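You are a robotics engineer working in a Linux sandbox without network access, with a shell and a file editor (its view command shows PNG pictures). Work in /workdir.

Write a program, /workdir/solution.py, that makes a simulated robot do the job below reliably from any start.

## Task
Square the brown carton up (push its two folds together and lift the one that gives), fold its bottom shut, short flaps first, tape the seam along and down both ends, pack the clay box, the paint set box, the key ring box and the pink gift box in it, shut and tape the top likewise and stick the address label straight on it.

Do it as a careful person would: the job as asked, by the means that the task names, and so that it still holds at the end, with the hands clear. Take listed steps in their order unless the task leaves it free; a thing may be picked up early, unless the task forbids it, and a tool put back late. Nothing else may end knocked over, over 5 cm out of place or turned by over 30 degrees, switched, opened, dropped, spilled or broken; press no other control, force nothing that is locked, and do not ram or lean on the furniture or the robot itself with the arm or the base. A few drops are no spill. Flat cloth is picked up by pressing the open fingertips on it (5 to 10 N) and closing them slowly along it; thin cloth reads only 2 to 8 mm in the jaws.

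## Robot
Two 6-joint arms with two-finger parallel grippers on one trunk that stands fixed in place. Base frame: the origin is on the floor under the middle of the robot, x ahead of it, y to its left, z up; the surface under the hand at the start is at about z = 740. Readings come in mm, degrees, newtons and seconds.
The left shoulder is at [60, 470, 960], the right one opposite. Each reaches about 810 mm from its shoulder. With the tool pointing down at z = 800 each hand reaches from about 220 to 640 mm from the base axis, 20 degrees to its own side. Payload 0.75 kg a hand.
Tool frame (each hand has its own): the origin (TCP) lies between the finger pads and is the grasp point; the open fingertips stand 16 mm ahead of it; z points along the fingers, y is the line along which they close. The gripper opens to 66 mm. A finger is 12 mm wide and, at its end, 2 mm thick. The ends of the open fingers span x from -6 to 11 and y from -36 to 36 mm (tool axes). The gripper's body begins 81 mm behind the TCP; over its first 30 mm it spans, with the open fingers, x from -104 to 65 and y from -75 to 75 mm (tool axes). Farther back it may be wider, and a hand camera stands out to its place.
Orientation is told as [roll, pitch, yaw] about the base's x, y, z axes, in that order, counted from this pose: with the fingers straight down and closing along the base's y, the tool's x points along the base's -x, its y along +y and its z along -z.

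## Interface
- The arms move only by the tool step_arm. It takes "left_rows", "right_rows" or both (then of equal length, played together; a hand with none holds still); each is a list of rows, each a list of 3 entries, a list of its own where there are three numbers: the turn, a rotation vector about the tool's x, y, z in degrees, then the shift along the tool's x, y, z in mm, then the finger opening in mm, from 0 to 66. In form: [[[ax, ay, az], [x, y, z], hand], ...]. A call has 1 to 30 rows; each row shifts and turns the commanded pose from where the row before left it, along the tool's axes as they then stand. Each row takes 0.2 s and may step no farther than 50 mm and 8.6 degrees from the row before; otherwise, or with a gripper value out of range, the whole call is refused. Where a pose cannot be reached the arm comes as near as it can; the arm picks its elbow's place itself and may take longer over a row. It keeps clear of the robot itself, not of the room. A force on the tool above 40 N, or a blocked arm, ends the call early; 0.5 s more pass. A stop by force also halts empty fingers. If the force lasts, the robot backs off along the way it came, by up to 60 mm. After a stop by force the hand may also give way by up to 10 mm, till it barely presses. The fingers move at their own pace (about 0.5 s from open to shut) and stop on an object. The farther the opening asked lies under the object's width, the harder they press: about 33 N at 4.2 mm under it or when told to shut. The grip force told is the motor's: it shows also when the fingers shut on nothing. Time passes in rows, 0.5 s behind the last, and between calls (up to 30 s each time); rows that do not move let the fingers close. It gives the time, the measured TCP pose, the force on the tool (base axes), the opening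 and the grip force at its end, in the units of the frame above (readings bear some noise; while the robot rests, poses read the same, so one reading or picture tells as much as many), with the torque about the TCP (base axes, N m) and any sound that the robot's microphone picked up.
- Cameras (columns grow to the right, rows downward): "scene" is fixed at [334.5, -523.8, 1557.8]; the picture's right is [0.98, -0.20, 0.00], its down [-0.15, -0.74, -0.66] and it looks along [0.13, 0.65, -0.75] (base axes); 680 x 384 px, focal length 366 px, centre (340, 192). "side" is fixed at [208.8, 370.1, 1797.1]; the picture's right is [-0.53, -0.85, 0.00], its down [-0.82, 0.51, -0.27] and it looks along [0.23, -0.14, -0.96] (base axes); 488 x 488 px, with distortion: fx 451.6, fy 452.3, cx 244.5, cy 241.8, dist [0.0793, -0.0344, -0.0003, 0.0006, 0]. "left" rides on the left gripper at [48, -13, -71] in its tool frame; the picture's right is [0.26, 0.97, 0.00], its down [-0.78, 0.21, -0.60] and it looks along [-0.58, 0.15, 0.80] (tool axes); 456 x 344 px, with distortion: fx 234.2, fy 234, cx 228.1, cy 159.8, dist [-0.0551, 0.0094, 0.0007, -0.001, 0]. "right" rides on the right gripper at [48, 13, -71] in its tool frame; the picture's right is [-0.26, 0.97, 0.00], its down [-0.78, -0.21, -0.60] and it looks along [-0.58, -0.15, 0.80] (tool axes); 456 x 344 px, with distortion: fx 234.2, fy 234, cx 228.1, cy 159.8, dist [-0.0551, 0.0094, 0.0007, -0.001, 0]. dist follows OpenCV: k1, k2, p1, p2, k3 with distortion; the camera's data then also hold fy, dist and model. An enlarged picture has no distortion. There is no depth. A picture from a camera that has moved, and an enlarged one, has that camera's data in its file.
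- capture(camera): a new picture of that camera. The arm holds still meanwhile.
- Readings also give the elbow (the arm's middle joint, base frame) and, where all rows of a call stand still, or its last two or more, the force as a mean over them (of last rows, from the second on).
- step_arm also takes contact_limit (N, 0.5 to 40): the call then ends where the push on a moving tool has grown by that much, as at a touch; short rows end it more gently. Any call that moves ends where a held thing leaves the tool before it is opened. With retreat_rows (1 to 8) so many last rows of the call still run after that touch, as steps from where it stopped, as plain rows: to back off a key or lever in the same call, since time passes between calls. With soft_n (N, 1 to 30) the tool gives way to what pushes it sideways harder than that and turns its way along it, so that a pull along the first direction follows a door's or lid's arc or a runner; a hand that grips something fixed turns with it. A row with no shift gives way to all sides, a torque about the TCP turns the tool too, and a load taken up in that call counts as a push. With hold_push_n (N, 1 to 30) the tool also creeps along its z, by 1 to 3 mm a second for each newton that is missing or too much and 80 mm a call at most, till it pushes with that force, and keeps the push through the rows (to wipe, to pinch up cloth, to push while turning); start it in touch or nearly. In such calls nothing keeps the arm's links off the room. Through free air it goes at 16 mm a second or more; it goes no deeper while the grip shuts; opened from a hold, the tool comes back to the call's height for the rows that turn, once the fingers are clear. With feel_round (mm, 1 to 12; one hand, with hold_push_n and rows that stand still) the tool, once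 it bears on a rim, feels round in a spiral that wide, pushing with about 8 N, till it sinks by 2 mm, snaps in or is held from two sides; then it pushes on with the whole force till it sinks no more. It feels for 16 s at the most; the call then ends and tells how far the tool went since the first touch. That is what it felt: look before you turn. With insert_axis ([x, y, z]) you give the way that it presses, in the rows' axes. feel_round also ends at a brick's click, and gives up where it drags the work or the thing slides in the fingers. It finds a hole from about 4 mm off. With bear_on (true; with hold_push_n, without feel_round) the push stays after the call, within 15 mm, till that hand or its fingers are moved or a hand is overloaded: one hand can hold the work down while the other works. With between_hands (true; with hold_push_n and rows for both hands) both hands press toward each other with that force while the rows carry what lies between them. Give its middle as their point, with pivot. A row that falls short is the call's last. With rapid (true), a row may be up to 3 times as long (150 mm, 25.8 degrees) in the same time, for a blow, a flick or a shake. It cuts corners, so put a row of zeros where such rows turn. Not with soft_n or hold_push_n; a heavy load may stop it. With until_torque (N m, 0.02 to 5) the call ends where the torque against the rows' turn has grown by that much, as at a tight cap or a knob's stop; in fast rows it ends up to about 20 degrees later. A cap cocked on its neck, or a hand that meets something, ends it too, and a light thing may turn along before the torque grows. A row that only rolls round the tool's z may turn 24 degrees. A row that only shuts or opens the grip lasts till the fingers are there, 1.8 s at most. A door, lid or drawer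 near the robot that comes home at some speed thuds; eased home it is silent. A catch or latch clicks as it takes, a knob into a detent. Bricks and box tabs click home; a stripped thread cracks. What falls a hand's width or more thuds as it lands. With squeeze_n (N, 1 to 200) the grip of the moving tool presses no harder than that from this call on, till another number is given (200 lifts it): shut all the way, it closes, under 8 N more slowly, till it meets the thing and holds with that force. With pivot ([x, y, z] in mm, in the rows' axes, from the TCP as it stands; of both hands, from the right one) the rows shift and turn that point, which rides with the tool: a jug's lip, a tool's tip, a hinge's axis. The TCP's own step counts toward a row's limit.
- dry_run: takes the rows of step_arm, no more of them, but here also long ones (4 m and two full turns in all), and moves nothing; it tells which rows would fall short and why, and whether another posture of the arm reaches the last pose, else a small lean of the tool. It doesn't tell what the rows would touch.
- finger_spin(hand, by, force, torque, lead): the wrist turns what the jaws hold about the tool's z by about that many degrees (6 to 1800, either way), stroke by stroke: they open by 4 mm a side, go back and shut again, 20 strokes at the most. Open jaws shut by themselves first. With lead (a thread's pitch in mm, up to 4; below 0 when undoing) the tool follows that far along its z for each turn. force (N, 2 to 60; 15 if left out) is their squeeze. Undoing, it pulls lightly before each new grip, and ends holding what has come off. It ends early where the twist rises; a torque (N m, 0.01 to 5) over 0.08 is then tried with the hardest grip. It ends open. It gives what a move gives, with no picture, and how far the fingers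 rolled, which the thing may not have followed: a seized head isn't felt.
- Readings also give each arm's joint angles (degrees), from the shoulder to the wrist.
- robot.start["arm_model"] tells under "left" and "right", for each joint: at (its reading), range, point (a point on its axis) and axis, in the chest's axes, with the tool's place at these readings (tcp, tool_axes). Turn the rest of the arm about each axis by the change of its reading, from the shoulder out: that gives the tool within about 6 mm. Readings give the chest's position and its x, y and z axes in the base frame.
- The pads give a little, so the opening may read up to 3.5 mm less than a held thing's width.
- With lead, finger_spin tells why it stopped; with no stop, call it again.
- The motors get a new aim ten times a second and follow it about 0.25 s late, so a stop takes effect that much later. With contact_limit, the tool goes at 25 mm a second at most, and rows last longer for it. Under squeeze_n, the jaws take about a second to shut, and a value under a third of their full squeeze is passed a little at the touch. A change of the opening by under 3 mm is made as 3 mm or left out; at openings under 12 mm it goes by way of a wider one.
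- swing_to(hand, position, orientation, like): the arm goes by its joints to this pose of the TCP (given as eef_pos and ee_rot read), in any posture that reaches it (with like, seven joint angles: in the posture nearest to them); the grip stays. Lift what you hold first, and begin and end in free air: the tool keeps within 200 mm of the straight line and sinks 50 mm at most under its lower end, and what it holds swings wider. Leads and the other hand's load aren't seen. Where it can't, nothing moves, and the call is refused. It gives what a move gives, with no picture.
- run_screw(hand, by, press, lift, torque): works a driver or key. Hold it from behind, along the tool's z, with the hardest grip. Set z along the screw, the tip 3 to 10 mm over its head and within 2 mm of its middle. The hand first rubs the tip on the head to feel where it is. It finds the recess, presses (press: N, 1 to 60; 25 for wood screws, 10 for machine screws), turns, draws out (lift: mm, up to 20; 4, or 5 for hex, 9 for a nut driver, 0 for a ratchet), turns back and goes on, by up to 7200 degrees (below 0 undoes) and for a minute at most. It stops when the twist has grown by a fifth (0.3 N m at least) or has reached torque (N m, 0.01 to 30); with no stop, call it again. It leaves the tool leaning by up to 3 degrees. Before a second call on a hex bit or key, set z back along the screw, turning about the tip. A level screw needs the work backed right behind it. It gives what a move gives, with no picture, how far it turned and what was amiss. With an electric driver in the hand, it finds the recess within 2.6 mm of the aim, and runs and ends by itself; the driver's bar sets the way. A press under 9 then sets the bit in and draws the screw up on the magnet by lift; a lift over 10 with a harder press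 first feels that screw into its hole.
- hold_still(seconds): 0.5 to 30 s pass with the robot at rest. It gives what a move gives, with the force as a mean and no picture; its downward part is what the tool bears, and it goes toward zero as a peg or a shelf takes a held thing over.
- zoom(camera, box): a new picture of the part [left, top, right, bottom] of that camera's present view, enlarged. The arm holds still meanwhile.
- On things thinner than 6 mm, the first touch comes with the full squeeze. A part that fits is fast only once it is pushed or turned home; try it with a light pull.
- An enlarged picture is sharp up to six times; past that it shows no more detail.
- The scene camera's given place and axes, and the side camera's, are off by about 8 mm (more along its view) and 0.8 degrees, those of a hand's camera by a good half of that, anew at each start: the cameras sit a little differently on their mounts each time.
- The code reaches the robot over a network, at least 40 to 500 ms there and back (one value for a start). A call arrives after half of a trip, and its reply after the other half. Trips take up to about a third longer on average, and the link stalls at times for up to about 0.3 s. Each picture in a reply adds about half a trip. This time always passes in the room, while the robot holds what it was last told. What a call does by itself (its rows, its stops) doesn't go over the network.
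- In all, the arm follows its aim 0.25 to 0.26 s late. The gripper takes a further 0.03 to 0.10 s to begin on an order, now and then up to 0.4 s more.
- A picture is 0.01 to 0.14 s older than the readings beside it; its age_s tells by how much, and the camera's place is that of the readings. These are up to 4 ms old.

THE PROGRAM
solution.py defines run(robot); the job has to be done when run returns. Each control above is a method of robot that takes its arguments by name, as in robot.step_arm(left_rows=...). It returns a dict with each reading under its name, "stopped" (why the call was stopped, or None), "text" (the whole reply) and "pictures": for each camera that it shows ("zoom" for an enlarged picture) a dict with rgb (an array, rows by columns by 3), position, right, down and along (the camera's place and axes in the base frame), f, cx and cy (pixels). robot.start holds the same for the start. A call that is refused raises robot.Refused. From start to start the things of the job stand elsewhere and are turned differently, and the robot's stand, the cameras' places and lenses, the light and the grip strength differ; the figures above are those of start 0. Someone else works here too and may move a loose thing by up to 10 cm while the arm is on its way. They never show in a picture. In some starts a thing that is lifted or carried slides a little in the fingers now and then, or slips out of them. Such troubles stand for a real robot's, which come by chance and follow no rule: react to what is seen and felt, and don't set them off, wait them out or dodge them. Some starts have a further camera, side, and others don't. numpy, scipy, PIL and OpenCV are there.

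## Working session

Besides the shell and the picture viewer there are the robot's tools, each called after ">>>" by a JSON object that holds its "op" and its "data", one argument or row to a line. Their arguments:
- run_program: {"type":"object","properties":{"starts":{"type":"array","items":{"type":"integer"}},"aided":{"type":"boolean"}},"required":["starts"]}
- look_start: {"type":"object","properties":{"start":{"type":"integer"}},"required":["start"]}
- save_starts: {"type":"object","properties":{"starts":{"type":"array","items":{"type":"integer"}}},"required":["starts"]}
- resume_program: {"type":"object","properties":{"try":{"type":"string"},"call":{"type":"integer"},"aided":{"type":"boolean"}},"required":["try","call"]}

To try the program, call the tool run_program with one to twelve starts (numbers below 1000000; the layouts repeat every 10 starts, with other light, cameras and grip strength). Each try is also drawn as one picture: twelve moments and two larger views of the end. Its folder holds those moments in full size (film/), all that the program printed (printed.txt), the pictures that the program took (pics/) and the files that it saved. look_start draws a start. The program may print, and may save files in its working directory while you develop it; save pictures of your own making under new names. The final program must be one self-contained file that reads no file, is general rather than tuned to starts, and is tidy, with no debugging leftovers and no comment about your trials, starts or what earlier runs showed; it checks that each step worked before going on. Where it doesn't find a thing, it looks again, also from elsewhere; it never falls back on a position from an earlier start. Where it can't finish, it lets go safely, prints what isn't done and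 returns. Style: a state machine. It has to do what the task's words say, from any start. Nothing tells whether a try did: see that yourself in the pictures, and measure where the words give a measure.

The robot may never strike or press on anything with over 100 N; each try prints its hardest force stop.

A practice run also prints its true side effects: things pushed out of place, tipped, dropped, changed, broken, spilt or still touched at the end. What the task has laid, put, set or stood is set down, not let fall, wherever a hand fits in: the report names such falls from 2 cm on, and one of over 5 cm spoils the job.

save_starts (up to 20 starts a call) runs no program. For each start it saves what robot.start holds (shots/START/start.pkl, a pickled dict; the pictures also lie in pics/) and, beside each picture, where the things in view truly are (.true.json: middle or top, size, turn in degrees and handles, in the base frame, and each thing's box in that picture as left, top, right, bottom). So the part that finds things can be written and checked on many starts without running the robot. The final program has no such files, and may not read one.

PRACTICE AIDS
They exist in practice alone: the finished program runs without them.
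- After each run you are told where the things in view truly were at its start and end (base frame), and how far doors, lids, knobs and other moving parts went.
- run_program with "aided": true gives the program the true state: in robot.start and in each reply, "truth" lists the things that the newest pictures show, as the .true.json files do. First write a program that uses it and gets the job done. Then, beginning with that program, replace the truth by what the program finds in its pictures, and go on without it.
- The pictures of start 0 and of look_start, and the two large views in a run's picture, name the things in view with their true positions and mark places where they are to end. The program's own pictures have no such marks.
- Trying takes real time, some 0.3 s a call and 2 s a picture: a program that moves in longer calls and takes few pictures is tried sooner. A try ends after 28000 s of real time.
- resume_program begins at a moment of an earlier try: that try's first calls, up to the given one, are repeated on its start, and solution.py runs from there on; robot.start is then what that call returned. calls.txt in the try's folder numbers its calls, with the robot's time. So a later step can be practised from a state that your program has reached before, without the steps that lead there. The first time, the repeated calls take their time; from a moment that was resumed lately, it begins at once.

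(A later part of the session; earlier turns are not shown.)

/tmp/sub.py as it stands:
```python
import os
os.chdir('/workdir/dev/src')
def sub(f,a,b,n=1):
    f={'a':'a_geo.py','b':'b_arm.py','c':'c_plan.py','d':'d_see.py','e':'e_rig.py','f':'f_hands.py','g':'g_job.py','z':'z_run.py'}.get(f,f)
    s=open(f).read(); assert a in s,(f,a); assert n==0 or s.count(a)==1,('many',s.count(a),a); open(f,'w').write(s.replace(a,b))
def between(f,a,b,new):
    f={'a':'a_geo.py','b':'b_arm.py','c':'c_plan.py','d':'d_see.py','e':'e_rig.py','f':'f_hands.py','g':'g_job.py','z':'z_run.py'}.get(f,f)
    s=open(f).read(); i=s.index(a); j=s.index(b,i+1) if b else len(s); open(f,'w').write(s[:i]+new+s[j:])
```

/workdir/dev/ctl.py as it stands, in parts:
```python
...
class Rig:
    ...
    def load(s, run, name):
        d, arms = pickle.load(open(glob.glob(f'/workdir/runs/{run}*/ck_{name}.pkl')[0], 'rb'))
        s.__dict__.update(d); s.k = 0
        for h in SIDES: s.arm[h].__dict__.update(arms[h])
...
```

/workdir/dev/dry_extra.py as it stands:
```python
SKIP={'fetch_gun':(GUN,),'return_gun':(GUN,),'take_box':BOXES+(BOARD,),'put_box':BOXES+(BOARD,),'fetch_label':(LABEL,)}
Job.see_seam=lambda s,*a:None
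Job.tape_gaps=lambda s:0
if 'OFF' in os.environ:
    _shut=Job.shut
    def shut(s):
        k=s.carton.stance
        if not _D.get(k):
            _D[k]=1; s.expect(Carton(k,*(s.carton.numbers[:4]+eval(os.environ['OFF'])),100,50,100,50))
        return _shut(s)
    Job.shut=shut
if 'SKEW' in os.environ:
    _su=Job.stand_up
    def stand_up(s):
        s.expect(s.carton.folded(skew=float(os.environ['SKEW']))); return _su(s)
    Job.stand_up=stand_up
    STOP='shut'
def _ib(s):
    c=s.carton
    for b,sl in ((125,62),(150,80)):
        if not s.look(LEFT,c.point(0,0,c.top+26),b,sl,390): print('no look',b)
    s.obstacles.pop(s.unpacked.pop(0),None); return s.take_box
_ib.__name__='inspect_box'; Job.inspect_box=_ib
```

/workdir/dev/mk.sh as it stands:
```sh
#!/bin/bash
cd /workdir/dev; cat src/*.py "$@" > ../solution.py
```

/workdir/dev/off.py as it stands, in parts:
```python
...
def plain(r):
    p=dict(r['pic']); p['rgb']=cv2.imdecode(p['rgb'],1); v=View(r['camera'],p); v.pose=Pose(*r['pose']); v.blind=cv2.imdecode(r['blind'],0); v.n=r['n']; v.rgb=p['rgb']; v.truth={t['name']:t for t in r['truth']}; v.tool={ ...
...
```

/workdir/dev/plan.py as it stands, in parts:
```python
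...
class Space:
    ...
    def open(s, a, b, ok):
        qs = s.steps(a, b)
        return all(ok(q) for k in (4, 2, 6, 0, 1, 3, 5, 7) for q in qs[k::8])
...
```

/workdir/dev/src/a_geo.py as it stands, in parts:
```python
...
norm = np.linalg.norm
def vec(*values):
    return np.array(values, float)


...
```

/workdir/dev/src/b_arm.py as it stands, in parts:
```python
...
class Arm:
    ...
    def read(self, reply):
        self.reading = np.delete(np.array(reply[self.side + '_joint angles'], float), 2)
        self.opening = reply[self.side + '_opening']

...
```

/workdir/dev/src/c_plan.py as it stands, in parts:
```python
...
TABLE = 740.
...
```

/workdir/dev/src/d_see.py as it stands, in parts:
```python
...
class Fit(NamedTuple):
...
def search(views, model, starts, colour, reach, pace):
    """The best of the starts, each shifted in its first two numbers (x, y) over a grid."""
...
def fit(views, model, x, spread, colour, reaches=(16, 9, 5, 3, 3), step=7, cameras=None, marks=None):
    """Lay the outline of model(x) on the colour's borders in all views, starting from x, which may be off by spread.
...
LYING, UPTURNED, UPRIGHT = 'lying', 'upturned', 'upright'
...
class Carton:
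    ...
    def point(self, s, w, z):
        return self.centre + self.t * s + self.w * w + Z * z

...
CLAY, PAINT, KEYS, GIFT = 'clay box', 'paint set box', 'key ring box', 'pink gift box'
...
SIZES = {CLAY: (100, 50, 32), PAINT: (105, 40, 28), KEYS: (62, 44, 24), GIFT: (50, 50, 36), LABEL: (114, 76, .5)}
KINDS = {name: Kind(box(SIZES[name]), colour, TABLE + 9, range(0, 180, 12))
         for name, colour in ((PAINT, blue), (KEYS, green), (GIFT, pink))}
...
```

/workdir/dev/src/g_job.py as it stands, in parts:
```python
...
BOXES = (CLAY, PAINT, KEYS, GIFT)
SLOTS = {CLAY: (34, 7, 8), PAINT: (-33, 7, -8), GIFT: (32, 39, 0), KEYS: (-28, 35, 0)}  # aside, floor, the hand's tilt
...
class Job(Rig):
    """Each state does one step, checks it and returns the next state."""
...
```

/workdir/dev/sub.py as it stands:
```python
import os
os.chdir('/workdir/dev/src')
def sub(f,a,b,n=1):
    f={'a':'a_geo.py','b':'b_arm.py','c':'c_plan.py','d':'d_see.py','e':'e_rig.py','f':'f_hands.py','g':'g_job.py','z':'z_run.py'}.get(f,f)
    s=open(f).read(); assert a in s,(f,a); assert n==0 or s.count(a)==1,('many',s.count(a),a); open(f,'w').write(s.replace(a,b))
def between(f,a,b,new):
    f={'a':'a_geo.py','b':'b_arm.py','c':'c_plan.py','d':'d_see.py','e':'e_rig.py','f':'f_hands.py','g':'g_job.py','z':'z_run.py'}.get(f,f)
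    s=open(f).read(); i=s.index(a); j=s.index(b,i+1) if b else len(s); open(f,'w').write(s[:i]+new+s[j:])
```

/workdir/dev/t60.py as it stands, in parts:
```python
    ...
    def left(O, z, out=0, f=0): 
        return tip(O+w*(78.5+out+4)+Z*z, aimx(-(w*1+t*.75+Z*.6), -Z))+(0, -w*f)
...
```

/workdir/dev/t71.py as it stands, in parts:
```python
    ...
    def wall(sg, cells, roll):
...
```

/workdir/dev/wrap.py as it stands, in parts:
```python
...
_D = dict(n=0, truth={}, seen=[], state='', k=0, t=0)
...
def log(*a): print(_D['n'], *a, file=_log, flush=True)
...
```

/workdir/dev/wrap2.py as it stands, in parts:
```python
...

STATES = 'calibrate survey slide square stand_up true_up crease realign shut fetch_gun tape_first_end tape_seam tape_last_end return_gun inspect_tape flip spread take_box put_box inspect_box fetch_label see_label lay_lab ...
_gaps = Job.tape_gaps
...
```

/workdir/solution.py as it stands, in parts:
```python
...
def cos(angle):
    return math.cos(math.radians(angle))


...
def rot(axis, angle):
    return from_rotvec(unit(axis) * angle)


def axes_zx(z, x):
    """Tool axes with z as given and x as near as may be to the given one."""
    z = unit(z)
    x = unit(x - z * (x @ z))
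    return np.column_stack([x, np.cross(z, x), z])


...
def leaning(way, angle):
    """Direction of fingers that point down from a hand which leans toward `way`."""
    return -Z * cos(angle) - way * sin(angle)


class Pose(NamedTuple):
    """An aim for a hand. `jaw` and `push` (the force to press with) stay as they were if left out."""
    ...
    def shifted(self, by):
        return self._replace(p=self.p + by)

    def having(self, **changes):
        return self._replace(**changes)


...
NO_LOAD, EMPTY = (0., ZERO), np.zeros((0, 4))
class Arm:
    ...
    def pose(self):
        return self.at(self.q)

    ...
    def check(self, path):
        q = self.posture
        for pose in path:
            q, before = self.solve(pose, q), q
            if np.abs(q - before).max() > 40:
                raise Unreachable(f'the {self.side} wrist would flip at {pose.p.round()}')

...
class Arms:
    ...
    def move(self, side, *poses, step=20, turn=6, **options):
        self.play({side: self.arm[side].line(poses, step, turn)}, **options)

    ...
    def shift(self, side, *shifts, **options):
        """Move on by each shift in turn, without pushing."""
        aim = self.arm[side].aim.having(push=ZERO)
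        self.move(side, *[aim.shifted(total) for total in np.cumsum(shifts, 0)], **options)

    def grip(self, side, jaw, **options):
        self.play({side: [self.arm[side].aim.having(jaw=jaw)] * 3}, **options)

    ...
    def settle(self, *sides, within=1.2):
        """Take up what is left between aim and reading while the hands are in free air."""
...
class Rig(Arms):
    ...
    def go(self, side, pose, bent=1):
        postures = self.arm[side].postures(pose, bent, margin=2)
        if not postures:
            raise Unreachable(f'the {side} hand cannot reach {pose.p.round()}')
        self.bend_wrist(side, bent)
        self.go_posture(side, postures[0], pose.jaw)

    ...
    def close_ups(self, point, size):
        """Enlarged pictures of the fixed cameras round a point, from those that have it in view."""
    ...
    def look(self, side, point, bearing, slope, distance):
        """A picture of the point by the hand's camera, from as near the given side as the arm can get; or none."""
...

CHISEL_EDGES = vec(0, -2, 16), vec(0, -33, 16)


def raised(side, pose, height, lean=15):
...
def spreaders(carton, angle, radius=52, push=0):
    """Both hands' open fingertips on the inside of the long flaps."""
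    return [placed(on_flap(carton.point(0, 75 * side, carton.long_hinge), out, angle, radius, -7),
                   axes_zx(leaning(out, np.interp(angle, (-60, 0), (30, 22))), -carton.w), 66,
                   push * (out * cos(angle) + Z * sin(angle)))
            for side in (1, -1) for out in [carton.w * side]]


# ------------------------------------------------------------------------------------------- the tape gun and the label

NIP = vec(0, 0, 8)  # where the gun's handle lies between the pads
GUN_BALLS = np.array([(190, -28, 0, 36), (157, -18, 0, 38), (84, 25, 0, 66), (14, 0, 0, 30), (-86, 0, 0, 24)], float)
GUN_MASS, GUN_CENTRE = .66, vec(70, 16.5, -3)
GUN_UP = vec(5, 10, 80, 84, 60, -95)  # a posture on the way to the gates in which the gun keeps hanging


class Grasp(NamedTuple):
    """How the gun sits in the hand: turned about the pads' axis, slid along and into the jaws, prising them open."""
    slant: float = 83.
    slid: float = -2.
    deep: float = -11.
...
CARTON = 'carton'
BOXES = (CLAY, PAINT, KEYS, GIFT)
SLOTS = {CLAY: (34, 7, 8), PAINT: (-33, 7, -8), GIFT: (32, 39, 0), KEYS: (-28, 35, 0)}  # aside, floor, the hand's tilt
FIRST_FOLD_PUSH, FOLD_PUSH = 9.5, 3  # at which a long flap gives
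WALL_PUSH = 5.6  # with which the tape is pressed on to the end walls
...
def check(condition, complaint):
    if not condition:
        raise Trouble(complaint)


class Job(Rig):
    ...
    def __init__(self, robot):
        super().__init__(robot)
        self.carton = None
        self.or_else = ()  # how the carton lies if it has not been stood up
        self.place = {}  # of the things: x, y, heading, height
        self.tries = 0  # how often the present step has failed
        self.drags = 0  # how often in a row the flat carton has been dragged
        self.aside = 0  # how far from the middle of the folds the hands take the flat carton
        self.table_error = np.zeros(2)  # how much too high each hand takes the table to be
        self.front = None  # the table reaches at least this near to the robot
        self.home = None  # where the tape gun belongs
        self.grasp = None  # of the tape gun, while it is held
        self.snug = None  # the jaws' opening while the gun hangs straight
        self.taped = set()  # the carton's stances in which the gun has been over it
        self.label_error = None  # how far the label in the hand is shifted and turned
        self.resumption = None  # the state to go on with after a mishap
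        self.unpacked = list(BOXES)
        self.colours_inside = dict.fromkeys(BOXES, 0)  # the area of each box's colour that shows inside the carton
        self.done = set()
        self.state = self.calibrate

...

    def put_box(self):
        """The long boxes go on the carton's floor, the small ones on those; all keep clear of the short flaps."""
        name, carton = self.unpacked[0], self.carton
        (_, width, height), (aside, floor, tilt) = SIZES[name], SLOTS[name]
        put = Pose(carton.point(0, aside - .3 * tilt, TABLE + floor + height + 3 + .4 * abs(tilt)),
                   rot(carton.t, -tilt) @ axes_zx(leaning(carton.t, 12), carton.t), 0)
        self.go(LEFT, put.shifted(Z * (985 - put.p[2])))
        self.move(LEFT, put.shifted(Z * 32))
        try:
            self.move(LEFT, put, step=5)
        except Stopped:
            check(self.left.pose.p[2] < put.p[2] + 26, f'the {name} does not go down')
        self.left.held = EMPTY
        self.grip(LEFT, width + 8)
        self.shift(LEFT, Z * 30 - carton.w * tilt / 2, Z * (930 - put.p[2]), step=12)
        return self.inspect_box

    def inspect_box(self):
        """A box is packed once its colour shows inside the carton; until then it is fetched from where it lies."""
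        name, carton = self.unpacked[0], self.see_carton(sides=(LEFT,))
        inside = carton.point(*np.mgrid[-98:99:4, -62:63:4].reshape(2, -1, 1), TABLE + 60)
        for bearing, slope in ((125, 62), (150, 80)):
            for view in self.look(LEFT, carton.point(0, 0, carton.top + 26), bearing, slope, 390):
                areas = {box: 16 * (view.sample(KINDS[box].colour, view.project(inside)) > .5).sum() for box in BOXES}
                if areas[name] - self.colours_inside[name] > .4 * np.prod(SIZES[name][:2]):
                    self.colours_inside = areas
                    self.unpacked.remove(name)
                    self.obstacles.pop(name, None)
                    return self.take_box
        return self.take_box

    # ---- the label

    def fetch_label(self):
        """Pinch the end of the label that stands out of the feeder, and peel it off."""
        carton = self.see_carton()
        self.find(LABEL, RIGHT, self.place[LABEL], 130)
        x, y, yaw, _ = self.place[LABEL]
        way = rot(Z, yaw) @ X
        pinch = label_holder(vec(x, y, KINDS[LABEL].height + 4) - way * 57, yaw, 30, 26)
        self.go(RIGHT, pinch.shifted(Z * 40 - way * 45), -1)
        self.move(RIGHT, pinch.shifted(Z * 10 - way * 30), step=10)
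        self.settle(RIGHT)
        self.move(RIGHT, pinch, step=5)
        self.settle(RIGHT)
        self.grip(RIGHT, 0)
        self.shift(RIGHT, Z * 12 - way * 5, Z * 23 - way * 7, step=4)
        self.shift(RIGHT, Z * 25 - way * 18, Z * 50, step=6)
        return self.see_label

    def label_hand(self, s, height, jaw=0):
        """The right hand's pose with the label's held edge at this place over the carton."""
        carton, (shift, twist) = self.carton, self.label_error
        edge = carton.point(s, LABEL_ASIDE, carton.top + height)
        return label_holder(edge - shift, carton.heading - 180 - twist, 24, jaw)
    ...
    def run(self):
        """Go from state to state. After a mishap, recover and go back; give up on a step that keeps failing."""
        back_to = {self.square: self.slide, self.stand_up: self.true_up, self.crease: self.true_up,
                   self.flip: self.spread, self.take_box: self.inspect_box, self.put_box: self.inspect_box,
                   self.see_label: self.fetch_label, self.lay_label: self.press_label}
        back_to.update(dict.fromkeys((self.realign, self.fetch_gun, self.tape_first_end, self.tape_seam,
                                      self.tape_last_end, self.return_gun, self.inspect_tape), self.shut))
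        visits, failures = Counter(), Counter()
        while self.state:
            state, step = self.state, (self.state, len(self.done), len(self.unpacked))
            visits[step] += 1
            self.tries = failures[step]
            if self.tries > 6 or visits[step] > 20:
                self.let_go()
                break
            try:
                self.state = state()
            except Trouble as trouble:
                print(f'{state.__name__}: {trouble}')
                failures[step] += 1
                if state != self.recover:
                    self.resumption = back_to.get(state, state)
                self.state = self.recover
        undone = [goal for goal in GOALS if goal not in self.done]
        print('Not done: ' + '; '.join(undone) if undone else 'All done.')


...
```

```bash
cd /workdir; cat > /tmp/inbox3.py <<'E'
import sys
exec(open('/workdir/dev/off.py').read())
sys.modules['_sol']=sys.modules['__main__']
D=pickle.load(open('/tmp/inbox.pkl','rb'))
FL={CLAY:13,PAINT:11,KEYS:37,GIFT:40}
res={}; ims=[]
for d,name,c0,c1,R in D:
    T={t['name']:t for r in R for t in r['truth']}
    if 'brown carton back wall' in T and 'brown carton' in T: O=(vec(*T['brown carton']['centre'])+T['brown carton back wall']['centre'])/2
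    else: continue
    V=[plain(r) for r in R]; b=vec(*T[name]['centre']); kind=KINDS[name]; aside=SLOTS[name][0]
    for which,views in (('last',V[-1:]),('left',[v for v in V if v.camera=='left']),('all',V),('zoom+last',V[1:])):
      for dz,sz in ((0,4),(4,4),(4,1.5)):
        start=vec(*c1.point(0,aside,0)[:2],c1.heading,TABLE+SLOTS[name][1]+dz)
        x=search(views,kind.at,[start],kind.colour,24,4)
        r=fit(views,kind.at,x,(8,8,5,sz),kind.colour,(9,5,3,3),step=4)
        e=vec(*r.x[:2],0)-c1.centre
        res.setdefault((which,dz,sz),{}).setdefault(name,[]).append((e@c1.t-(b-O)@c1.t,e@c1.w-(b-O)@c1.w,r.x[3]-b[2]+SIZES[name][2]/2,r.share))
for k,v in res.items():
    print(k,' | '.join('%s ds %.1f+-%.1f dw %.1f+-%.1f dz %.1f+-%.1f'%(n[:4],*np.array([np.mean(v[n],0),np.std(v[n],0)]).T[:3].ravel()) for n in BOXES))
E
python3 /tmp/inbox3.py
```

```text
('last', 0, 4) clay ds -3.5+-2.0 dw -0.8+-1.6 dz -4.9+-3.7 | pain ds -4.8+-1.7 dw -2.7+-1.3 dz -4.2+-3.8 | key  ds -1.4+-1.5 dw 1.5+-1.4 dz -2.5+-3.5 | pink ds -0.6+-1.0 dw 0.3+-2.0 dz -0.1+-2.9
('last', 4, 4) clay ds -2.2+-1.9 dw -0.3+-1.9 dz -1.3+-3.8 | pain ds -4.3+-1.5 dw -2.3+-1.3 dz -0.0+-4.1 | key  ds 0.5+-1.6 dw 2.2+-1.6 dz 1.5+-3.6 | pink ds 1.3+-1.1 dw 0.7+-1.7 dz 3.9+-2.9
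('last', 4, 1.5) clay ds -2.5+-1.9 dw -0.3+-2.0 dz -1.9+-3.7 | pain ds -4.4+-1.5 dw -2.4+-1.3 dz -0.3+-3.8 | key  ds 0.7+-1.6 dw 2.2+-1.5 dz 1.7+-3.6 | pink ds 0.9+-1.0 dw 0.7+-1.7 dz 3.1+-2.7
('left', 0, 4) clay ds -3.2+-1.9 dw -1.1+-1.1 dz -4.3+-3.6 | pain ds -4.9+-1.8 dw -2.9+-1.5 dz -4.4+-3.7 | key  ds -1.6+-1.5 dw 1.3+-1.8 dz -2.8+-3.5 | pink ds -0.0+-1.3 dw -0.5+-1.2 dz 1.3+-3.0
('left', 4, 4) clay ds -2.2+-1.8 dw -0.7+-1.5 dz -1.1+-3.8 | pain ds -4.1+-1.6 dw -2.4+-1.3 dz 0.2+-4.2 | key  ds 0.4+-1.6 dw 2.0+-1.4 dz 1.3+-3.6 | pink ds 1.7+-1.5 dw 0.2+-1.2 dz 5.4+-2.8
('left', 4, 1.5) clay ds -2.4+-1.9 dw -0.6+-1.7 dz -1.9+-3.7 | pain ds -4.1+-1.6 dw -2.5+-1.3 dz -0.2+-3.8 | key  ds 0.6+-1.6 dw 2.0+-1.4 dz 1.7+-3.6 | pink ds 0.9+-1.3 dw 0.1+-1.3 dz 3.2+-2.7
('all', 0, 4) clay ds -1.9+-1.3 dw -0.9+-1.1 dz -0.9+-2.9 | pain ds -0.5+-0.9 dw -0.5+-0.6 dz 0.5+-1.2 | key  ds -0.5+-0.5 dw 0.8+-1.0 dz -1.1+-2.3 | pink ds -0.2+-0.8 dw -0.4+-0.9 dz 1.0+-1.0
('all', 4, 4) clay ds -1.5+-0.9 dw -0.8+-1.2 dz 0.5+-2.3 | pain ds -0.6+-0.9 dw -0.5+-0.6 dz 0.9+-1.2 | key  ds -0.3+-0.5 dw 0.5+-1.2 dz 0.1+-0.7 | pink ds -0.2+-0.7 dw -0.6+-0.9 dz 1.6+-1.2
('all', 4, 1.5) clay ds -1.9+-1.5 dw -0.9+-1.1 dz -1.4+-3.4 | pain ds -0.8+-1.2 dw -0.5+-0.6 dz -0.2+-3.1 | key  ds -0.3+-0.5 dw 0.4+-1.3 dz 1.1+-2.9 | pink ds 0.2+-0.8 dw -0.5+-1.0 dz 2.5+-2.3
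('zoom+last', 0, 4) clay ds -2.0+-1.5 dw -0.7+-1.1 dz -1.9+-4.5 | pain ds -0.5+-1.0 dw -0.4+-0.7 dz -0.2+-1.8 | key  ds -0.5+-0.6 dw 0.5+-1.3 dz -0.9+-2.8 | pink ds -0.1+-0.8 dw -0.4+-0.9 dz 0.6+-1.1
('zoom+last', 4, 4) clay ds -1.4+-0.8 dw -0.6+-1.1 dz 0.5+-2.0 | pain ds -0.7+-1.3 dw -0.5+-0.6 dz 1.0+-1.2 | key  ds -0.3+-0.6 dw 0.3+-1.2 dz 0.4+-0.7 | pink ds -0.2+-0.8 dw -0.5+-0.9 dz 1.4+-1.1
('zoom+last', 4, 1.5) clay ds -1.8+-1.4 dw -0.6+-1.3 dz -1.7+-3.5 | pain ds -0.9+-1.5 dw -0.4+-0.8 dz -0.2+-3.2 | key  ds -0.3+-0.4 dw 0.2+-1.3 dz 1.3+-3.0 | pink ds -0.0+-0.7 dw -0.5+-1.0 dz 2.4+-2.2
```

```bash
cd /workdir/dev; cp -r src /tmp/src_125; sed -n 1972,1988p ../solution.py; sed -n 66,72p ../solution.py; sed -n 207,212p ../solution.py; cat > /tmp/e1.py <<'E'
exec(open('/workdir/dev/sub.py').read())
between('g','    def put_box(self):','    def inspect_box(self):','''    def put_box(self):
        """The long boxes go on the carton's floor, the small ones on those; all keep clear of the short flaps."""
        name = self.unpacked[0]
        put = box_holder(self.carton, name)
        self.go(LEFT, put.shifted(Z * (985 - put.p[2])))
        self.move(LEFT, put.shifted(Z * 32))
        try:
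            self.move(LEFT, put, step=5)
        except Stopped:
            check(self.left.pose.p[2] < put.p[2] + 26, f'the {name} does not go down')
        self.left.held = EMPTY
        self.release_box(name)
        return self.inspect_box

    def release_box(self, name):
        self.grip(LEFT, SIZES[name][1] + 8)
        self.shift(LEFT, Z * 30 - self.carton.w * SLOTS[name][2] / 2, Z * (930 - self.left.aim.p[2]), step=12)

''')
sub('g','''                    self.obstacles.pop(name, None)
                    return self.take_box
        return self.take_box
''','''                    self.obstacles.pop(name, None)
                    return self.centre_box
        return self.take_box

    def centre_box(self):
        """If a short flap would catch the end of the box just packed, take it again and move it to the middle."""
        name, carton = BOXES[-1 - len(self.unpacked)], self.carton
        kind, width, place = KINDS[name], SIZES[name][1], slot(carton, name)
        views = self.look(LEFT, carton.point(0, 0, carton.top + 26), 125, 62, 390) + self.close_ups(place, 360)
        start = search(views, kind.at, [vec(*place[:2], carton.heading, place[2] + 4)], kind.colour, 28, 4)
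        result = fit(views, kind.at, start, (8, 8, 5, 4), kind.colour, (9, 5, 3, 3), step=4)
        off = vec(*result.x[:2], place[2]) - place
        if abs(off @ carton.t) < 7 or result.share < .35 or self.rounds > 3:
            return self.take_box
        entry = box_holder(carton, name, 2).shifted(off).having(jaw=width + 12)
        self.go(LEFT, entry.shifted(Z * (985 - entry.p[2])))
        self.move(LEFT, entry.shifted(Z * 32))
        self.settle(LEFT)
        self.move(LEFT, entry, step=5)
        put = box_holder(carton, name)
        self.move(LEFT, put.shifted(off), turn=3)
        self.grip(LEFT, 0)
        check(abs(self.left.opening - width + 1) < 5, f'the {name} is not between the fingers')
        self.move(LEFT, put.shifted(off + Z * 5), put.shifted(Z * 5), put, step=3)
        self.release_box(name)
        return self.centre_box
''')
sub('g','''        self.drags = 0  # how''','''        self.rounds = 0  # how often it has been begun
        self.drags = 0  # how''')
sub('g','''            self.tries = failures[step]
            if self.tries > 6 or visits[step] > 20:''','''            self.tries, self.rounds = failures[step], visits[step]
            if self.tries > 6 or self.rounds > 20:''')
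sub('g','''BOXES = (CLAY, PAINT, KEYS, GIFT)
SLOTS = {CLAY: (34, 7, 8), PAINT: (-33, 7, -8), GIFT: (32, 39, 0), KEYS: (-28, 35, 0)}  # aside, floor, the hand's tilt
''','''BOXES = (CLAY, PAINT, KEYS, GIFT)
''')
sub('f','''CHISEL_EDGES = vec(0, -2, 16), vec(0, -33, 16)
''','''CHISEL_EDGES = vec(0, -2, 16), vec(0, -33, 16)
SLOTS = {CLAY: (34, 7, 8), PAINT: (-33, 7, -8), GIFT: (32, 39, 0), KEYS: (-28, 35, 0)}  # aside, floor, the hand's tilt
''')
sub('f','''            for side in (1, -1) for out in [carton.w * side]]
''','''            for side in (1, -1) for out in [carton.w * side]]


def slot(carton, name):
    """Where the middle of a box's underside belongs: midway between the end walls."""
    aside, floor, _ = SLOTS[name]
    return carton.point(1 - aside * cos(carton.skew), aside, TABLE + floor)


def box_holder(carton, name, tilting=1):
    """The left hand with a box just over its slot, tilted away from the nearer long wall."""
    tilt = SLOTS[name][2]
    point = slot(carton, name) + carton.t - carton.w * .3 * tilt + Z * (SIZES[name][2] + 3 + .4 * abs(tilt))
    return Pose(point, rot(carton.t, -tilt * tilting) @ axes_zx(leaning(carton.t, 12), carton.t), 0)
''')
E
python3 /tmp/e1.py; sed -i 's/put_box inspect_box fetch_label/put_box inspect_box centre_box fetch_label/' wrap2.py; ./mk.sh; diff clean_125.py ../solution.py | head -120; cp clean_125.py ../solution.py; cat /tmp/x.py /tmp/x_retape.py
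```

```text
        result = fit(views, KINDS[LABEL].at, wanted, (8, 8, 8, 2), white, step=5)
        if result.share > .5 and abs(result.x[2] - carton.heading) < 6:
            self.done.add(LABELLED)

    # ---- after a mishap

    def withdraw(self, side):
        """Open a hand that carries nothing, and draw it back until it has room."""
        arm = self.arm[side]
        self.grip(side, min(66, arm.opening + 20))
        for way in [Z * 10] + [Z * 8 - arm.aim.R[:, 2] * 30] * 4 + [Z * 30] * 4:
            if self.space(side, arm.jaw).room(arm.posture)[0] > 15:
                return
            if arm.postures(arm.aim.shifted(way), np.sign(arm.posture[4])):
                self.shift(side, way, step=8)

    def recover(self):


def leaning(way, angle):
    """Direction of fingers that point down from a hand which leans toward `way`."""
    return -Z * cos(angle) - way * sin(angle)



    @property
    def has_dropped(self):
        return len(self.held) and self.opening < 15

    def at(self, q):
1058a1059
> SLOTS = {CLAY: (34, 7, 8), PAINT: (-33, 7, -8), GIFT: (32, 39, 0), KEYS: (-28, 35, 0)}  # aside, floor, the hand's tilt
1151a1153,1165
> def slot(carton, name):
>     """Where the middle of a box's underside belongs: midway between the end walls."""
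>     aside, floor, _ = SLOTS[name]
>     return carton.point(1 - aside * cos(carton.skew), aside, TABLE + floor)
> 
> 
> def box_holder(carton, name, tilting=1):
>     """The left hand with a box just over its slot, tilted away from the nearer long wall."""
>     tilt = SLOTS[name][2]
>     point = slot(carton, name) + carton.t - carton.w * .3 * tilt + Z * (SIZES[name][2] + 3 + .4 * abs(tilt))
>     return Pose(point, rot(carton.t, -tilt * tilting) @ axes_zx(leaning(carton.t, 12), carton.t), 0)
> 
> 
1216d1229
< SLOTS = {CLAY: (34, 7, 8), PAINT: (-33, 7, -8), GIFT: (32, 39, 0), KEYS: (-28, 35, 0)}  # aside, floor, the hand's tilt
1238a1252
>         self.rounds = 0  # how often it has been begun
1877,1880c1891,1892
<         name, carton = self.unpacked[0], self.carton
<         (_, width, height), (aside, floor, tilt) = SIZES[name], SLOTS[name]
<         put = Pose(carton.point(0, aside - .3 * tilt, TABLE + floor + height + 3 + .4 * abs(tilt)),
<                    rot(carton.t, -tilt) @ axes_zx(leaning(carton.t, 12), carton.t), 0)
---
>         name = self.unpacked[0]
>         put = box_holder(self.carton, name)
1888,1889c1900
<         self.grip(LEFT, width + 8)
<         self.shift(LEFT, Z * 30 - carton.w * tilt / 2, Z * (930 - put.p[2]), step=12)
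---
>         self.release_box(name)
1891a1903,1906
>     def release_box(self, name):
>         self.grip(LEFT, SIZES[name][1] + 8)
>         self.shift(LEFT, Z * 30 - self.carton.w * SLOTS[name][2] / 2, Z * (930 - self.left.aim.p[2]), step=12)
> 
1903c1918
<                     return self.take_box
---
>                     return self.centre_box
1905a1921,1943
>     def centre_box(self):
>         """If a short flap would catch the end of the box just packed, take it again and move it to the middle."""
>         name, carton = BOXES[-1 - len(self.unpacked)], self.carton
>         kind, width, place = KINDS[name], SIZES[name][1], slot(carton, name)
>         views = self.look(LEFT, carton.point(0, 0, carton.top + 26), 125, 62, 390) + self.close_ups(place, 360)
>         start = search(views, kind.at, [vec(*place[:2], carton.heading, place[2] + 4)], kind.colour, 28, 4)
>         result = fit(views, kind.at, start, (8, 8, 5, 4), kind.colour, (9, 5, 3, 3), step=4)
>         off = vec(*result.x[:2], place[2]) - place
>         if abs(off @ carton.t) < 7 or result.share < .35 or self.rounds > 3:
>             return self.take_box
>         entry = box_holder(carton, name, 2).shifted(off).having(jaw=width + 12)
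>         self.go(LEFT, entry.shifted(Z * (985 - entry.p[2])))
>         self.move(LEFT, entry.shifted(Z * 32))
>         self.settle(LEFT)
>         self.move(LEFT, entry, step=5)
>         put = box_holder(carton, name)
>         self.move(LEFT, put.shifted(off), turn=3)
>         self.grip(LEFT, 0)
>         check(abs(self.left.opening - width + 1) < 5, f'the {name} is not between the fingers')
>         self.move(LEFT, put.shifted(off + Z * 5), put.shifted(Z * 5), put, step=3)
>         self.release_box(name)
>         return self.centre_box
> 
2032,2033c2070,2071
<             self.tries = failures[step]
<             if self.tries > 6 or visits[step] > 20:
---
>             self.tries, self.rounds = failures[step], visits[step]
>             if self.tries > 6 or self.rounds > 20:
MAXFAIL=7
MAXFAIL=7
STOP='fetch_label'
_g2=Job.tape_gaps
def _forced(s):
    g=_g2(s)
    if s.carton.stance==UPRIGHT and not _D.get('forced'):
        _D['forced']=1; return 1
    return g
Job.tape_gaps=_forced
```

```bash
cd /workdir/dev; cat dry2.py
```

```text
"""kinematic dry run with a perfect fake robot and true places"""
import sys,pickle,os,json,glob,numpy as np
os.environ['DRY']='1'; os.makedirs('/tmp/dry',exist_ok=True); os.chdir('/tmp/dry'); open('log.txt','w')
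exec(open('/workdir/solution.py').read())
st=pickle.load(open(f'/workdir/shots/{sys.argv[1]}/start.pkl','rb')); TR={}
for f in glob.glob(f'/workdir/runs/089_start{sys.argv[1]}/views.pkl'):
    with open(f,'rb') as f:
        try:
            while 1: TR.update({t['name']:t for t in pickle.load(f)['truth']})
        except EOFError: pass
class Fake:
    start=st
    class Refused(Exception): pass
M={}; SKIP={}
def _fake(s,name,**kw):
    _D['n']+=1
    for h,a in s.arm.items(): a.reading=a.posture-a.offset; a.opening=a.jaw
    return dict(st,text='',stopped=None)
Arms.call=_fake
_row=Arm.row
def _dry_row(s,pose):
    r=_row(s,pose); q=s.posture; f=sys._getframe(1); names=[]
    line=0
    while f: names.append(f.f_code.co_name); line=f.f_lineno if f.f_code.co_name==_D['state'] else line; job=f.f_locals.get("job"); f=f.f_back if not job else None
    if 'go_posture' not in names:
        m=M.setdefault((_D['state'],s.side),{}); at='@%d %s'%(line,np.round(pose.p).astype(int))
        def low(k,v,n=''): m[k]=min(m.get(k,(1e9,'')),(round(v),n+at))
        low('q3',q[2]); low('q5',abs(q[4])); low('joint',joint_margin(q))
        for n,b in list(job.obstacles.items())+[('room%d'%i,b) for i,b in enumerate(ROOM[1:])]:
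            if n!=CARTON and n not in SKIP.get(_D['state'],()): low('room',clearance(pose,[b]),n)
        c,rad,w=arm_balls(s.side,q,s.jaw,s.held); o=job.arm[OTHER[s.side]]; c2,r2,_=arm_balls(o.side,o.posture,o.jaw,o.held)
        if 'move_both' not in names: low('other',(norm(c[:,None]-c2,axis=-1)-rad[:,None]-r2).min())
        if w[0]<265: low('wrist',w[2])
    return r
Arm.row=_dry_row
def check(c,t): pass
Rig.picture=lambda s,c:None
Rig.close_ups=lambda s,p,z:[]
def true_place(name):
    t=TR[{GUN:'red tape gun',BOARD:'order ware board'}.get(name,name)]; O=vec(*t['centre']); yaw=t['yaw']+(90 if name in(LABEL,BOARD) else 0)
    if name==GUN: O=O-rot(Z,yaw)@vec(48.5,17,0)
    return vec(O[0],O[1],yaw,KINDS[name].height)
def locate(views,name,near,reach): return Fit(true_place(name),np.zeros(4),1,999)
def search(views,model,starts,*a): return starts[0]
def fit(views,model,x,*a,**k): return Fit(np.array(x),np.zeros(8),1,999)
def _cal(s):
    t=TR['brown carton']; s.obstacles={'things':Block((500,0,780),(500,1300,90))}; s.park(*SIDES); s.expect(Carton(LYING,*t['centre'][:2],t['yaw']+180,2)); return s.survey
Job.calibrate=_cal
_ex=Job.expect
def _dry_ex(s,c,*o): log('   expect',c.stance,c.numbers); _ex(s,c,*o)
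Job.expect=_dry_ex
_save=lambda *a:None
if os.path.exists('/workdir/dev/dry_extra.py'): exec(open('/workdir/dev/dry_extra.py').read())
t0=time.time(); run(Fake)
LOW=dict(q3=45,q5=20,joint=12,room=10,other=5,wrist=912)
for k,m in M.items():
    bad=[f'{a} {b[0]} {b[1]};' for a,b in m.items() if b[0]<LOW[a] or len(sys.argv)>2]
    if bad: print(' ',*k,*bad)
print(sys.argv[1],'calls',_D['n'],'cpu',round(time.time()-t0))
```

```bash
cd /workdir/dev; cat > /tmp/x_centre.py <<'E'
MAXFAIL=7
STOP=('shut',UPRIGHT)
_bh=box_holder
def box_holder(carton,name,tilting=1):
    p=_bh(carton,name,tilting)
    if _D['state']=='put_box':
        sign=1 if int(re.findall(r'\d+',os.getcwd()+'0')[-1][:-1] or 0)%2 else -1
        p=p.shifted(carton.t*{CLAY:13,PAINT:-12,KEYS:12,GIFT:-12}[name]*sign)
    return p
_dfit=fit
def fit(views,model,x,*a,**k):
    r=_dfit(views,model,x,*a,**k)
    if _D['state']=='centre_box' and 'DRY' not in os.environ:
        T=_D['truth']; O=(vec(*T['brown carton']['centre'])+T['brown carton back wall']['centre'])/2; t=rot(Z,T['brown carton']['yaw'])@X; w=np.cross(t,Z)
        log('   BOXES',*['%s s%.0f w%.0f z%.0f y%.0f t%.0f;'%(n[:4],e@t,e@w,T[n]['centre'][2]-SIZES[n][2]/2-TABLE,(T[n]['yaw']-T['brown carton']['yaw']+45)%90-45,T[n].get('tilt',0)) for n in BOXES for e in [vec(*T[n]['centre'])-O] if norm(e[:2])<120],'O',O[:2])
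    return r
E
ls dry_extra.py 2>/dev/null && cat dry_extra.py; cp dry_extra.py /tmp/dry_extra.bak 2>/dev/null; cat >> dry_extra.py <<'E'
def fit(views,model,x,*a,**k): return Fit(np.array(x)+(np.array([10,-9,0,0]) if _D['state']=='centre_box' else 0),np.zeros(8),1,999)
def _ib(s):
    _D['state']='inspect_box'; s.unpacked.pop(0); return s.centre_box
Job.inspect_box=_ib
E
./mk.sh wrap.py wrap2.py /tmp/x_centre.py; python3 dry2.py 3 | grep -v "^  \(square\|tape\|fetch_g\|return\|slide\|stand\|true\|flip\)"; grep -c centre_box /tmp/dry/log.txt; if [ -f /tmp/dry_extra.bak ]; then cp /tmp/dry_extra.bak dry_extra.py; else rm dry_extra.py; fi
```

```text
dry_extra.py
SKIP={'fetch_gun':(GUN,),'return_gun':(GUN,),'take_box':BOXES+(BOARD,),'put_box':BOXES+(BOARD,),'fetch_label':(LABEL,)}
Job.see_seam=lambda s,*a:None
Job.tape_gaps=lambda s:0
if 'OFF' in os.environ:
    _shut=Job.shut
    def shut(s):
        k=s.carton.stance
        if not _D.get(k):
            _D[k]=1; s.expect(Carton(k,*(s.carton.numbers[:4]+eval(os.environ['OFF'])),100,50,100,50))
        return _shut(s)
    Job.shut=shut
if 'SKEW' in os.environ:
    _su=Job.stand_up
    def stand_up(s):
        s.expect(s.carton.folded(skew=float(os.environ['SKEW']))); return _su(s)
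    Job.stand_up=stand_up
    STOP='shut'
def _ib(s):
    c=s.carton
    for b,sl in ((125,62),(150,80)):
        if not s.look(LEFT,c.point(0,0,c.top+26),b,sl,390): print('no look',b)
    s.obstacles.pop(s.unpacked.pop(0),None); return s.take_box
_ib.__name__='inspect_box'; Job.inspect_box=_ib
ended in shut
  spread right q5 16 @1845 [309 -70 837];
3 calls 362 cpu 10
16
```

>>> {"op": "run_program", "data": {
  "starts": [90,91,92,93,94,95,96,97,98,133],
  "aided": true
}}

```text
start 90: the program ran to its end; ended at 1245 s after 631 calls; force stops 0; side effects: none; picture: runs/127_start90/film.png
truly, at the start (base frame, mm): brown carton middle [430.0, 100.0, 742.0], turned -90.0 degrees; clay box middle [523.0, 544.0, 765.0], turned 8.0 degrees; brown carton inside top [385.0, 100.0, 818.0], turned -90.0 degrees; paint set box middle [530.0, 464.0, 763.0], turned 1.0 degrees; key ring box middle [538.0, 384.0, 761.0], turned 11.0 degrees; pink gift box middle [546.0, 305.0, 767.0], turned -2.0 degrees; address label middle [469.0, -250.0, 815.0], turned -90.0 degrees; brown carton back bottom flap middle [341.0, -50.0, 751.0], turned to 0.0 degrees (shut 90.0, open 0.0); brown carton front bottom flap middle [341.0, 100.0, 742.0], turned to 0.0 degrees (shut 90.0, open 0.0); brown carton left bottom flap middle [345.0, 135.0, 748.0], turned to 0.0 degrees (shut 90.0, open 0.0); brown carton back wall middle [430.0, -50.0, 751.0], turned to 178.0 degrees (shut 90.0, open 0.0); brown carton left wall middle [430.0, 135.0, 748.0], turned to 2.0 degrees (shut 90.0, open 0.0); brown carton back top flap middle [519.0, -50.0, 751.0], turned to 0.0 degrees (shut 90.0, open 0.0); brown carton front top flap middle [519.0, 100.0, 742.0], turned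 to 0.0 degrees (shut 90.0, open 0.0); brown carton left top flap middle [515.0, 135.0, 748.0], turned to 0.0 degrees (shut 90.0, open 0.0); order ware board middle [529.0, 424.0, 744.0], turned 5.0 degrees
truly, at the end (base frame, mm): brown carton middle [328.0, 3.0, 793.0], turned 131.0 degrees; clay box middle [418.0, 64.0, 762.0], turned -49.0 degrees; brown carton inside top [386.0, 53.0, 748.0], turned 131.0 degrees; paint set box middle [363.0, 34.0, 761.0], turned -48.0 degrees; key ring box middle [366.0, 38.0, 787.0], turned -50.0 degrees; pink gift box middle [412.0, 70.0, 796.0], turned -47.0 degrees; address label middle [469.0, -250.0, 815.0], turned -90.0 degrees; brown carton front top flap middle [303.0, -19.0, 862.0], turned to -60.7 degrees (shut 90.0, open 0.0); brown carton right top flap middle [336.0, 113.0, 829.0], turned to 105.2 degrees (shut 90.0, open 0.0); brown carton back top flap middle [465.0, 129.0, 863.0], turned to -57.6 degrees (shut 90.0, open 0.0); brown carton left top flap middle [431.0, -2.0, 842.0], turned to 85.5 degrees (shut 90.0, open 0.0); brown carton right wall middle [311.0, 140.0, 793.0], turned to 87.5 degrees (shut 90.0, open 0.0); brown carton left wall middle [457.0, -30.0, 793.0], turned to 87.5 degrees (shut 90.0, open 0.0); brown carton back wall middle [440.0, 108.0, 792.0], turned to 92.5 degrees (shut 90.0, open 0.0); brown carton right bottom flap middle [337.0, 112.0, 746.0], turned to 89.7 degrees (shut 90.0, open 0.0); brown carton front bottom flap middle [357.0, 27.0, 742.0], turned to 89.9 degrees (shut 90.0, open 0.0)
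truly, parts that move: brown carton back bottom flap turns from 90 (shut) to 0 (open) degrees: 0 at the start, -2.8 to 90.7 on the way, 89.9 at the end; brown carton front bottom flap turns from 90 (shut) to 0 (open) degrees: 0 at the start, -4.4 to 90.7 on the way, 89.9 at the end; brown carton left bottom flap turns from 90 (shut) to 0 (open) degrees: 0 at the start, -0.2 to 172 on the way, 89.7 at the end; brown carton back wall turns from 90 (shut) to 0 (open) degrees: 178 at the start, 71.2 to 178 on the way, 92.5 at the end; brown carton left wall turns from 90 (shut) to 0 (open) degrees: 2 at the start, 2 to 108.8 on the way, 87.5 at the end; brown carton back top flap turns from 90 (shut) to 0 (open) degrees: 0 at the start, -113.2 to 1.4 on the way, -57.6 at the end; brown carton front top flap turns from 90 (shut) to 0 (open) degrees: 0 at the start, -119.6 to 3.9 on the way, -60.7 at the end; brown carton left top flap turns from 90 (shut) to 0 (open) degrees: 0 at the start, 0 to 141.6 on the way, 85.5 at the end
crease: a short flap is not folded against its wall
crease: a short flap is not folded against its wall
crease: a short flap is not folded against its wall
crease: a short flap is not folded against its wall
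crease: a short flap is not folded against its wall
crease: a short flap is not folded against its wall
crease: a short flap is not folded against its wall
Not done: shut and tape its top; stick the label on
ended in true_up

start 91: the program ran to its end; ended at 1113 s after 617 calls; force stops 0; side effects: none; picture: runs/127_start91/film.png
truly, at the start (base frame, mm): brown carton middle [430.0, 100.0, 742.0], turned -90.0 degrees; clay box middle [463.0, 557.0, 765.0], turned -4.0 degrees; brown carton inside top [385.0, 100.0, 818.0], turned -90.0 degrees; paint set box middle [453.0, 478.0, 763.0], turned -11.0 degrees; key ring box middle [443.0, 399.0, 761.0], turned -1.0 degrees; pink gift box middle [433.0, 319.0, 767.0], turned -14.0 degrees; address label middle [469.0, -250.0, 815.0], turned -90.0 degrees; brown carton back bottom flap middle [341.0, -50.0, 751.0], turned to 0.0 degrees (shut 90.0, open 0.0); brown carton front bottom flap middle [341.0, 100.0, 742.0], turned to 0.0 degrees (shut 90.0, open 0.0); brown carton left bottom flap middle [345.0, 135.0, 748.0], turned to 0.0 degrees (shut 90.0, open 0.0); brown carton back wall middle [430.0, -50.0, 751.0], turned to 178.0 degrees (shut 90.0, open 0.0); brown carton left wall middle [430.0, 135.0, 748.0], turned to 2.0 degrees (shut 90.0, open 0.0); brown carton back top flap middle [519.0, -50.0, 751.0], turned to 0.0 degrees (shut 90.0, open 0.0); brown carton front top flap middle [519.0, 100.0, 742.0], turned to 0.0 degrees (shut 90.0, open 0.0); brown carton left top flap middle [515.0, 135.0, 748.0], turned to 0.0 degrees (shut 90.0, open 0.0); order ware board middle [443.0, 439.0, 744.0], turned -7.0 degrees
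truly, at the end (base frame, mm): brown carton middle [294.0, 25.0, 793.0], turned 134.0 degrees; clay box middle [357.0, 116.0, 762.0], turned -45.0 degrees; brown carton inside top [349.0, 78.0, 748.0], turned 134.0 degrees; paint set box middle [336.0, 46.0, 760.0], turned -44.0 degrees; key ring box middle [330.0, 58.0, 786.0], turned -46.0 degrees; pink gift box middle [362.0, 108.0, 796.0], turned -46.0 degrees; address label middle [469.0, -250.0, 815.0], turned -90.0 degrees; brown carton front top flap middle [270.0, 2.0, 863.0], turned to -59.7 degrees (shut 90.0, open 0.0); brown carton right top flap middle [297.0, 135.0, 842.0], turned to 85.9 degrees (shut 90.0, open 0.0); brown carton back top flap middle [423.0, 158.0, 864.0], turned to -55.8 degrees (shut 90.0, open 0.0); brown carton left top flap middle [398.0, 26.0, 830.0], turned to 104.6 degrees (shut 90.0, open 0.0); brown carton right wall middle [269.0, 161.0, 793.0], turned to 87.4 degrees (shut 90.0, open 0.0); brown carton back wall middle [400.0, 136.0, 792.0], turned to 92.6 degrees (shut 90.0, open 0.0); brown carton left wall middle [425.0, 0.0, 793.0], turned to 87.4 degrees (shut 90.0, open 0.0); brown carton right bottom flap middle [297.0, 135.0, 746.0], turned to 89.7 degrees (shut 90.0, open 0.0); brown carton front bottom flap middle [321.0, 51.0, 742.0], turned to 89.9 degrees (shut 90.0, open 0.0)
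truly, parts that move: brown carton back bottom flap turns from 90 (shut) to 0 (open) degrees: 0 at the start, -2.7 to 90.9 on the way, 89.9 at the end; brown carton front bottom flap turns from 90 (shut) to 0 (open) degrees: 0 at the start, -0.9 to 90.9 on the way, 89.9 at the end; brown carton left bottom flap turns from 90 (shut) to 0 (open) degrees: 0 at the start, -0.5 to 172 on the way, 89.7 at the end; brown carton back wall turns from 90 (shut) to 0 (open) degrees: 178 at the start, 70.9 to 178 on the way, 92.6 at the end; brown carton left wall turns from 90 (shut) to 0 (open) degrees: 2 at the start, 2 to 109.1 on the way, 87.4 at the end; brown carton back top flap turns from 90 (shut) to 0 (open) degrees: 0 at the start, -111.4 to 2.3 on the way, -55.8 at the end; brown carton front top flap turns from 90 (shut) to 0 (open) degrees: 0 at the start, -119 to 3.7 on the way, -59.7 at the end; brown carton left top flap turns from 90 (shut) to 0 (open) degrees: 0 at the start, 0 to 172 on the way, 104.6 at the end
crease: a short flap is not folded against its wall
crease: a short flap is not folded against its wall
crease: a short flap is not folded against its wall
crease: a short flap is not folded against its wall
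crease: a short flap is not folded against its wall
crease: a short flap is not folded against its wall
crease: a short flap is not folded against its wall
Not done: shut and tape its top; stick the label on
ended in true_up

start 92: the program ran to its end; ended at 1267 s after 624 calls; force stops 0; side effects: none; picture: runs/127_start92/film.png
truly, at the start (base frame, mm): brown carton middle [448.0, 87.0, 742.0], turned -97.0 degrees; clay box middle [449.0, 291.0, 765.0], turned 175.0 degrees; brown carton inside top [404.0, 92.0, 818.0], turned -97.0 degrees; paint set box middle [460.0, 370.0, 763.0], turned 168.0 degrees; key ring box middle [471.0, 449.0, 761.0], turned 178.0 degrees; pink gift box middle [482.0, 528.0, 767.0], turned 165.0 degrees; address label middle [481.0, -255.0, 815.0], turned -96.0 degrees; brown carton back bottom flap middle [342.0, -51.0, 751.0], turned to 0.0 degrees (shut 90.0, open 0.0); brown carton back wall middle [430.0, -62.0, 751.0], turned to 178.0 degrees (shut 90.0, open 0.0); brown carton front bottom flap middle [360.0, 98.0, 742.0], turned to 0.0 degrees (shut 90.0, open 0.0); order ware board middle [471.0, 409.0, 744.0], turned 172.0 degrees; brown carton left bottom flap middle [368.0, 132.0, 748.0], turned to 0.0 degrees (shut 90.0, open 0.0); brown carton left wall middle [452.0, 122.0, 748.0], turned to 2.0 degrees (shut 90.0, open 0.0); brown carton back top flap middle [518.0, -73.0, 751.0], turned to 0.0 degrees (shut 90.0, open 0.0); brown carton front top flap middle [536.0, 76.0, 742.0], turned to 0.0 degrees (shut 90.0, open 0.0); brown carton left top flap middle [537.0, 111.0, 748.0], turned to 0.0 degrees (shut 90.0, open 0.0)
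truly, at the end (base frame, mm): brown carton middle [298.0, 30.0, 793.0], turned 132.0 degrees; clay box middle [393.0, 88.0, 762.0], turned 134.0 degrees; brown carton inside top [354.0, 82.0, 748.0], turned 132.0 degrees; paint set box middle [340.0, 52.0, 761.0], turned 134.0 degrees; key ring box middle [343.0, 59.0, 787.0], turned 132.0 degrees; pink gift box middle [376.0, 104.0, 795.0], turned 130.0 degrees; address label middle [481.0, -255.0, 815.0], turned -96.0 degrees; brown carton front top flap middle [273.0, 8.0, 863.0], turned to -60.0 degrees (shut 90.0, open 0.0); brown carton back top flap middle [431.0, 160.0, 864.0], turned to -57.4 degrees (shut 90.0, open 0.0); brown carton right top flap middle [303.0, 141.0, 829.0], turned to 105.2 degrees (shut 90.0, open 0.0); brown carton left top flap middle [401.0, 29.0, 842.0], turned to 85.6 degrees (shut 90.0, open 0.0); brown carton right wall middle [277.0, 167.0, 793.0], turned to 87.5 degrees (shut 90.0, open 0.0); brown carton back wall middle [407.0, 138.0, 792.0], turned to 92.5 degrees (shut 90.0, open 0.0); brown carton left wall middle [428.0, 2.0, 793.0], turned to 87.5 degrees (shut 90.0, open 0.0); brown carton right bottom flap middle [304.0, 140.0, 746.0], turned to 89.7 degrees (shut 90.0, open 0.0); brown carton front bottom flap middle [326.0, 56.0, 742.0], turned to 89.9 degrees (shut 90.0, open 0.0)
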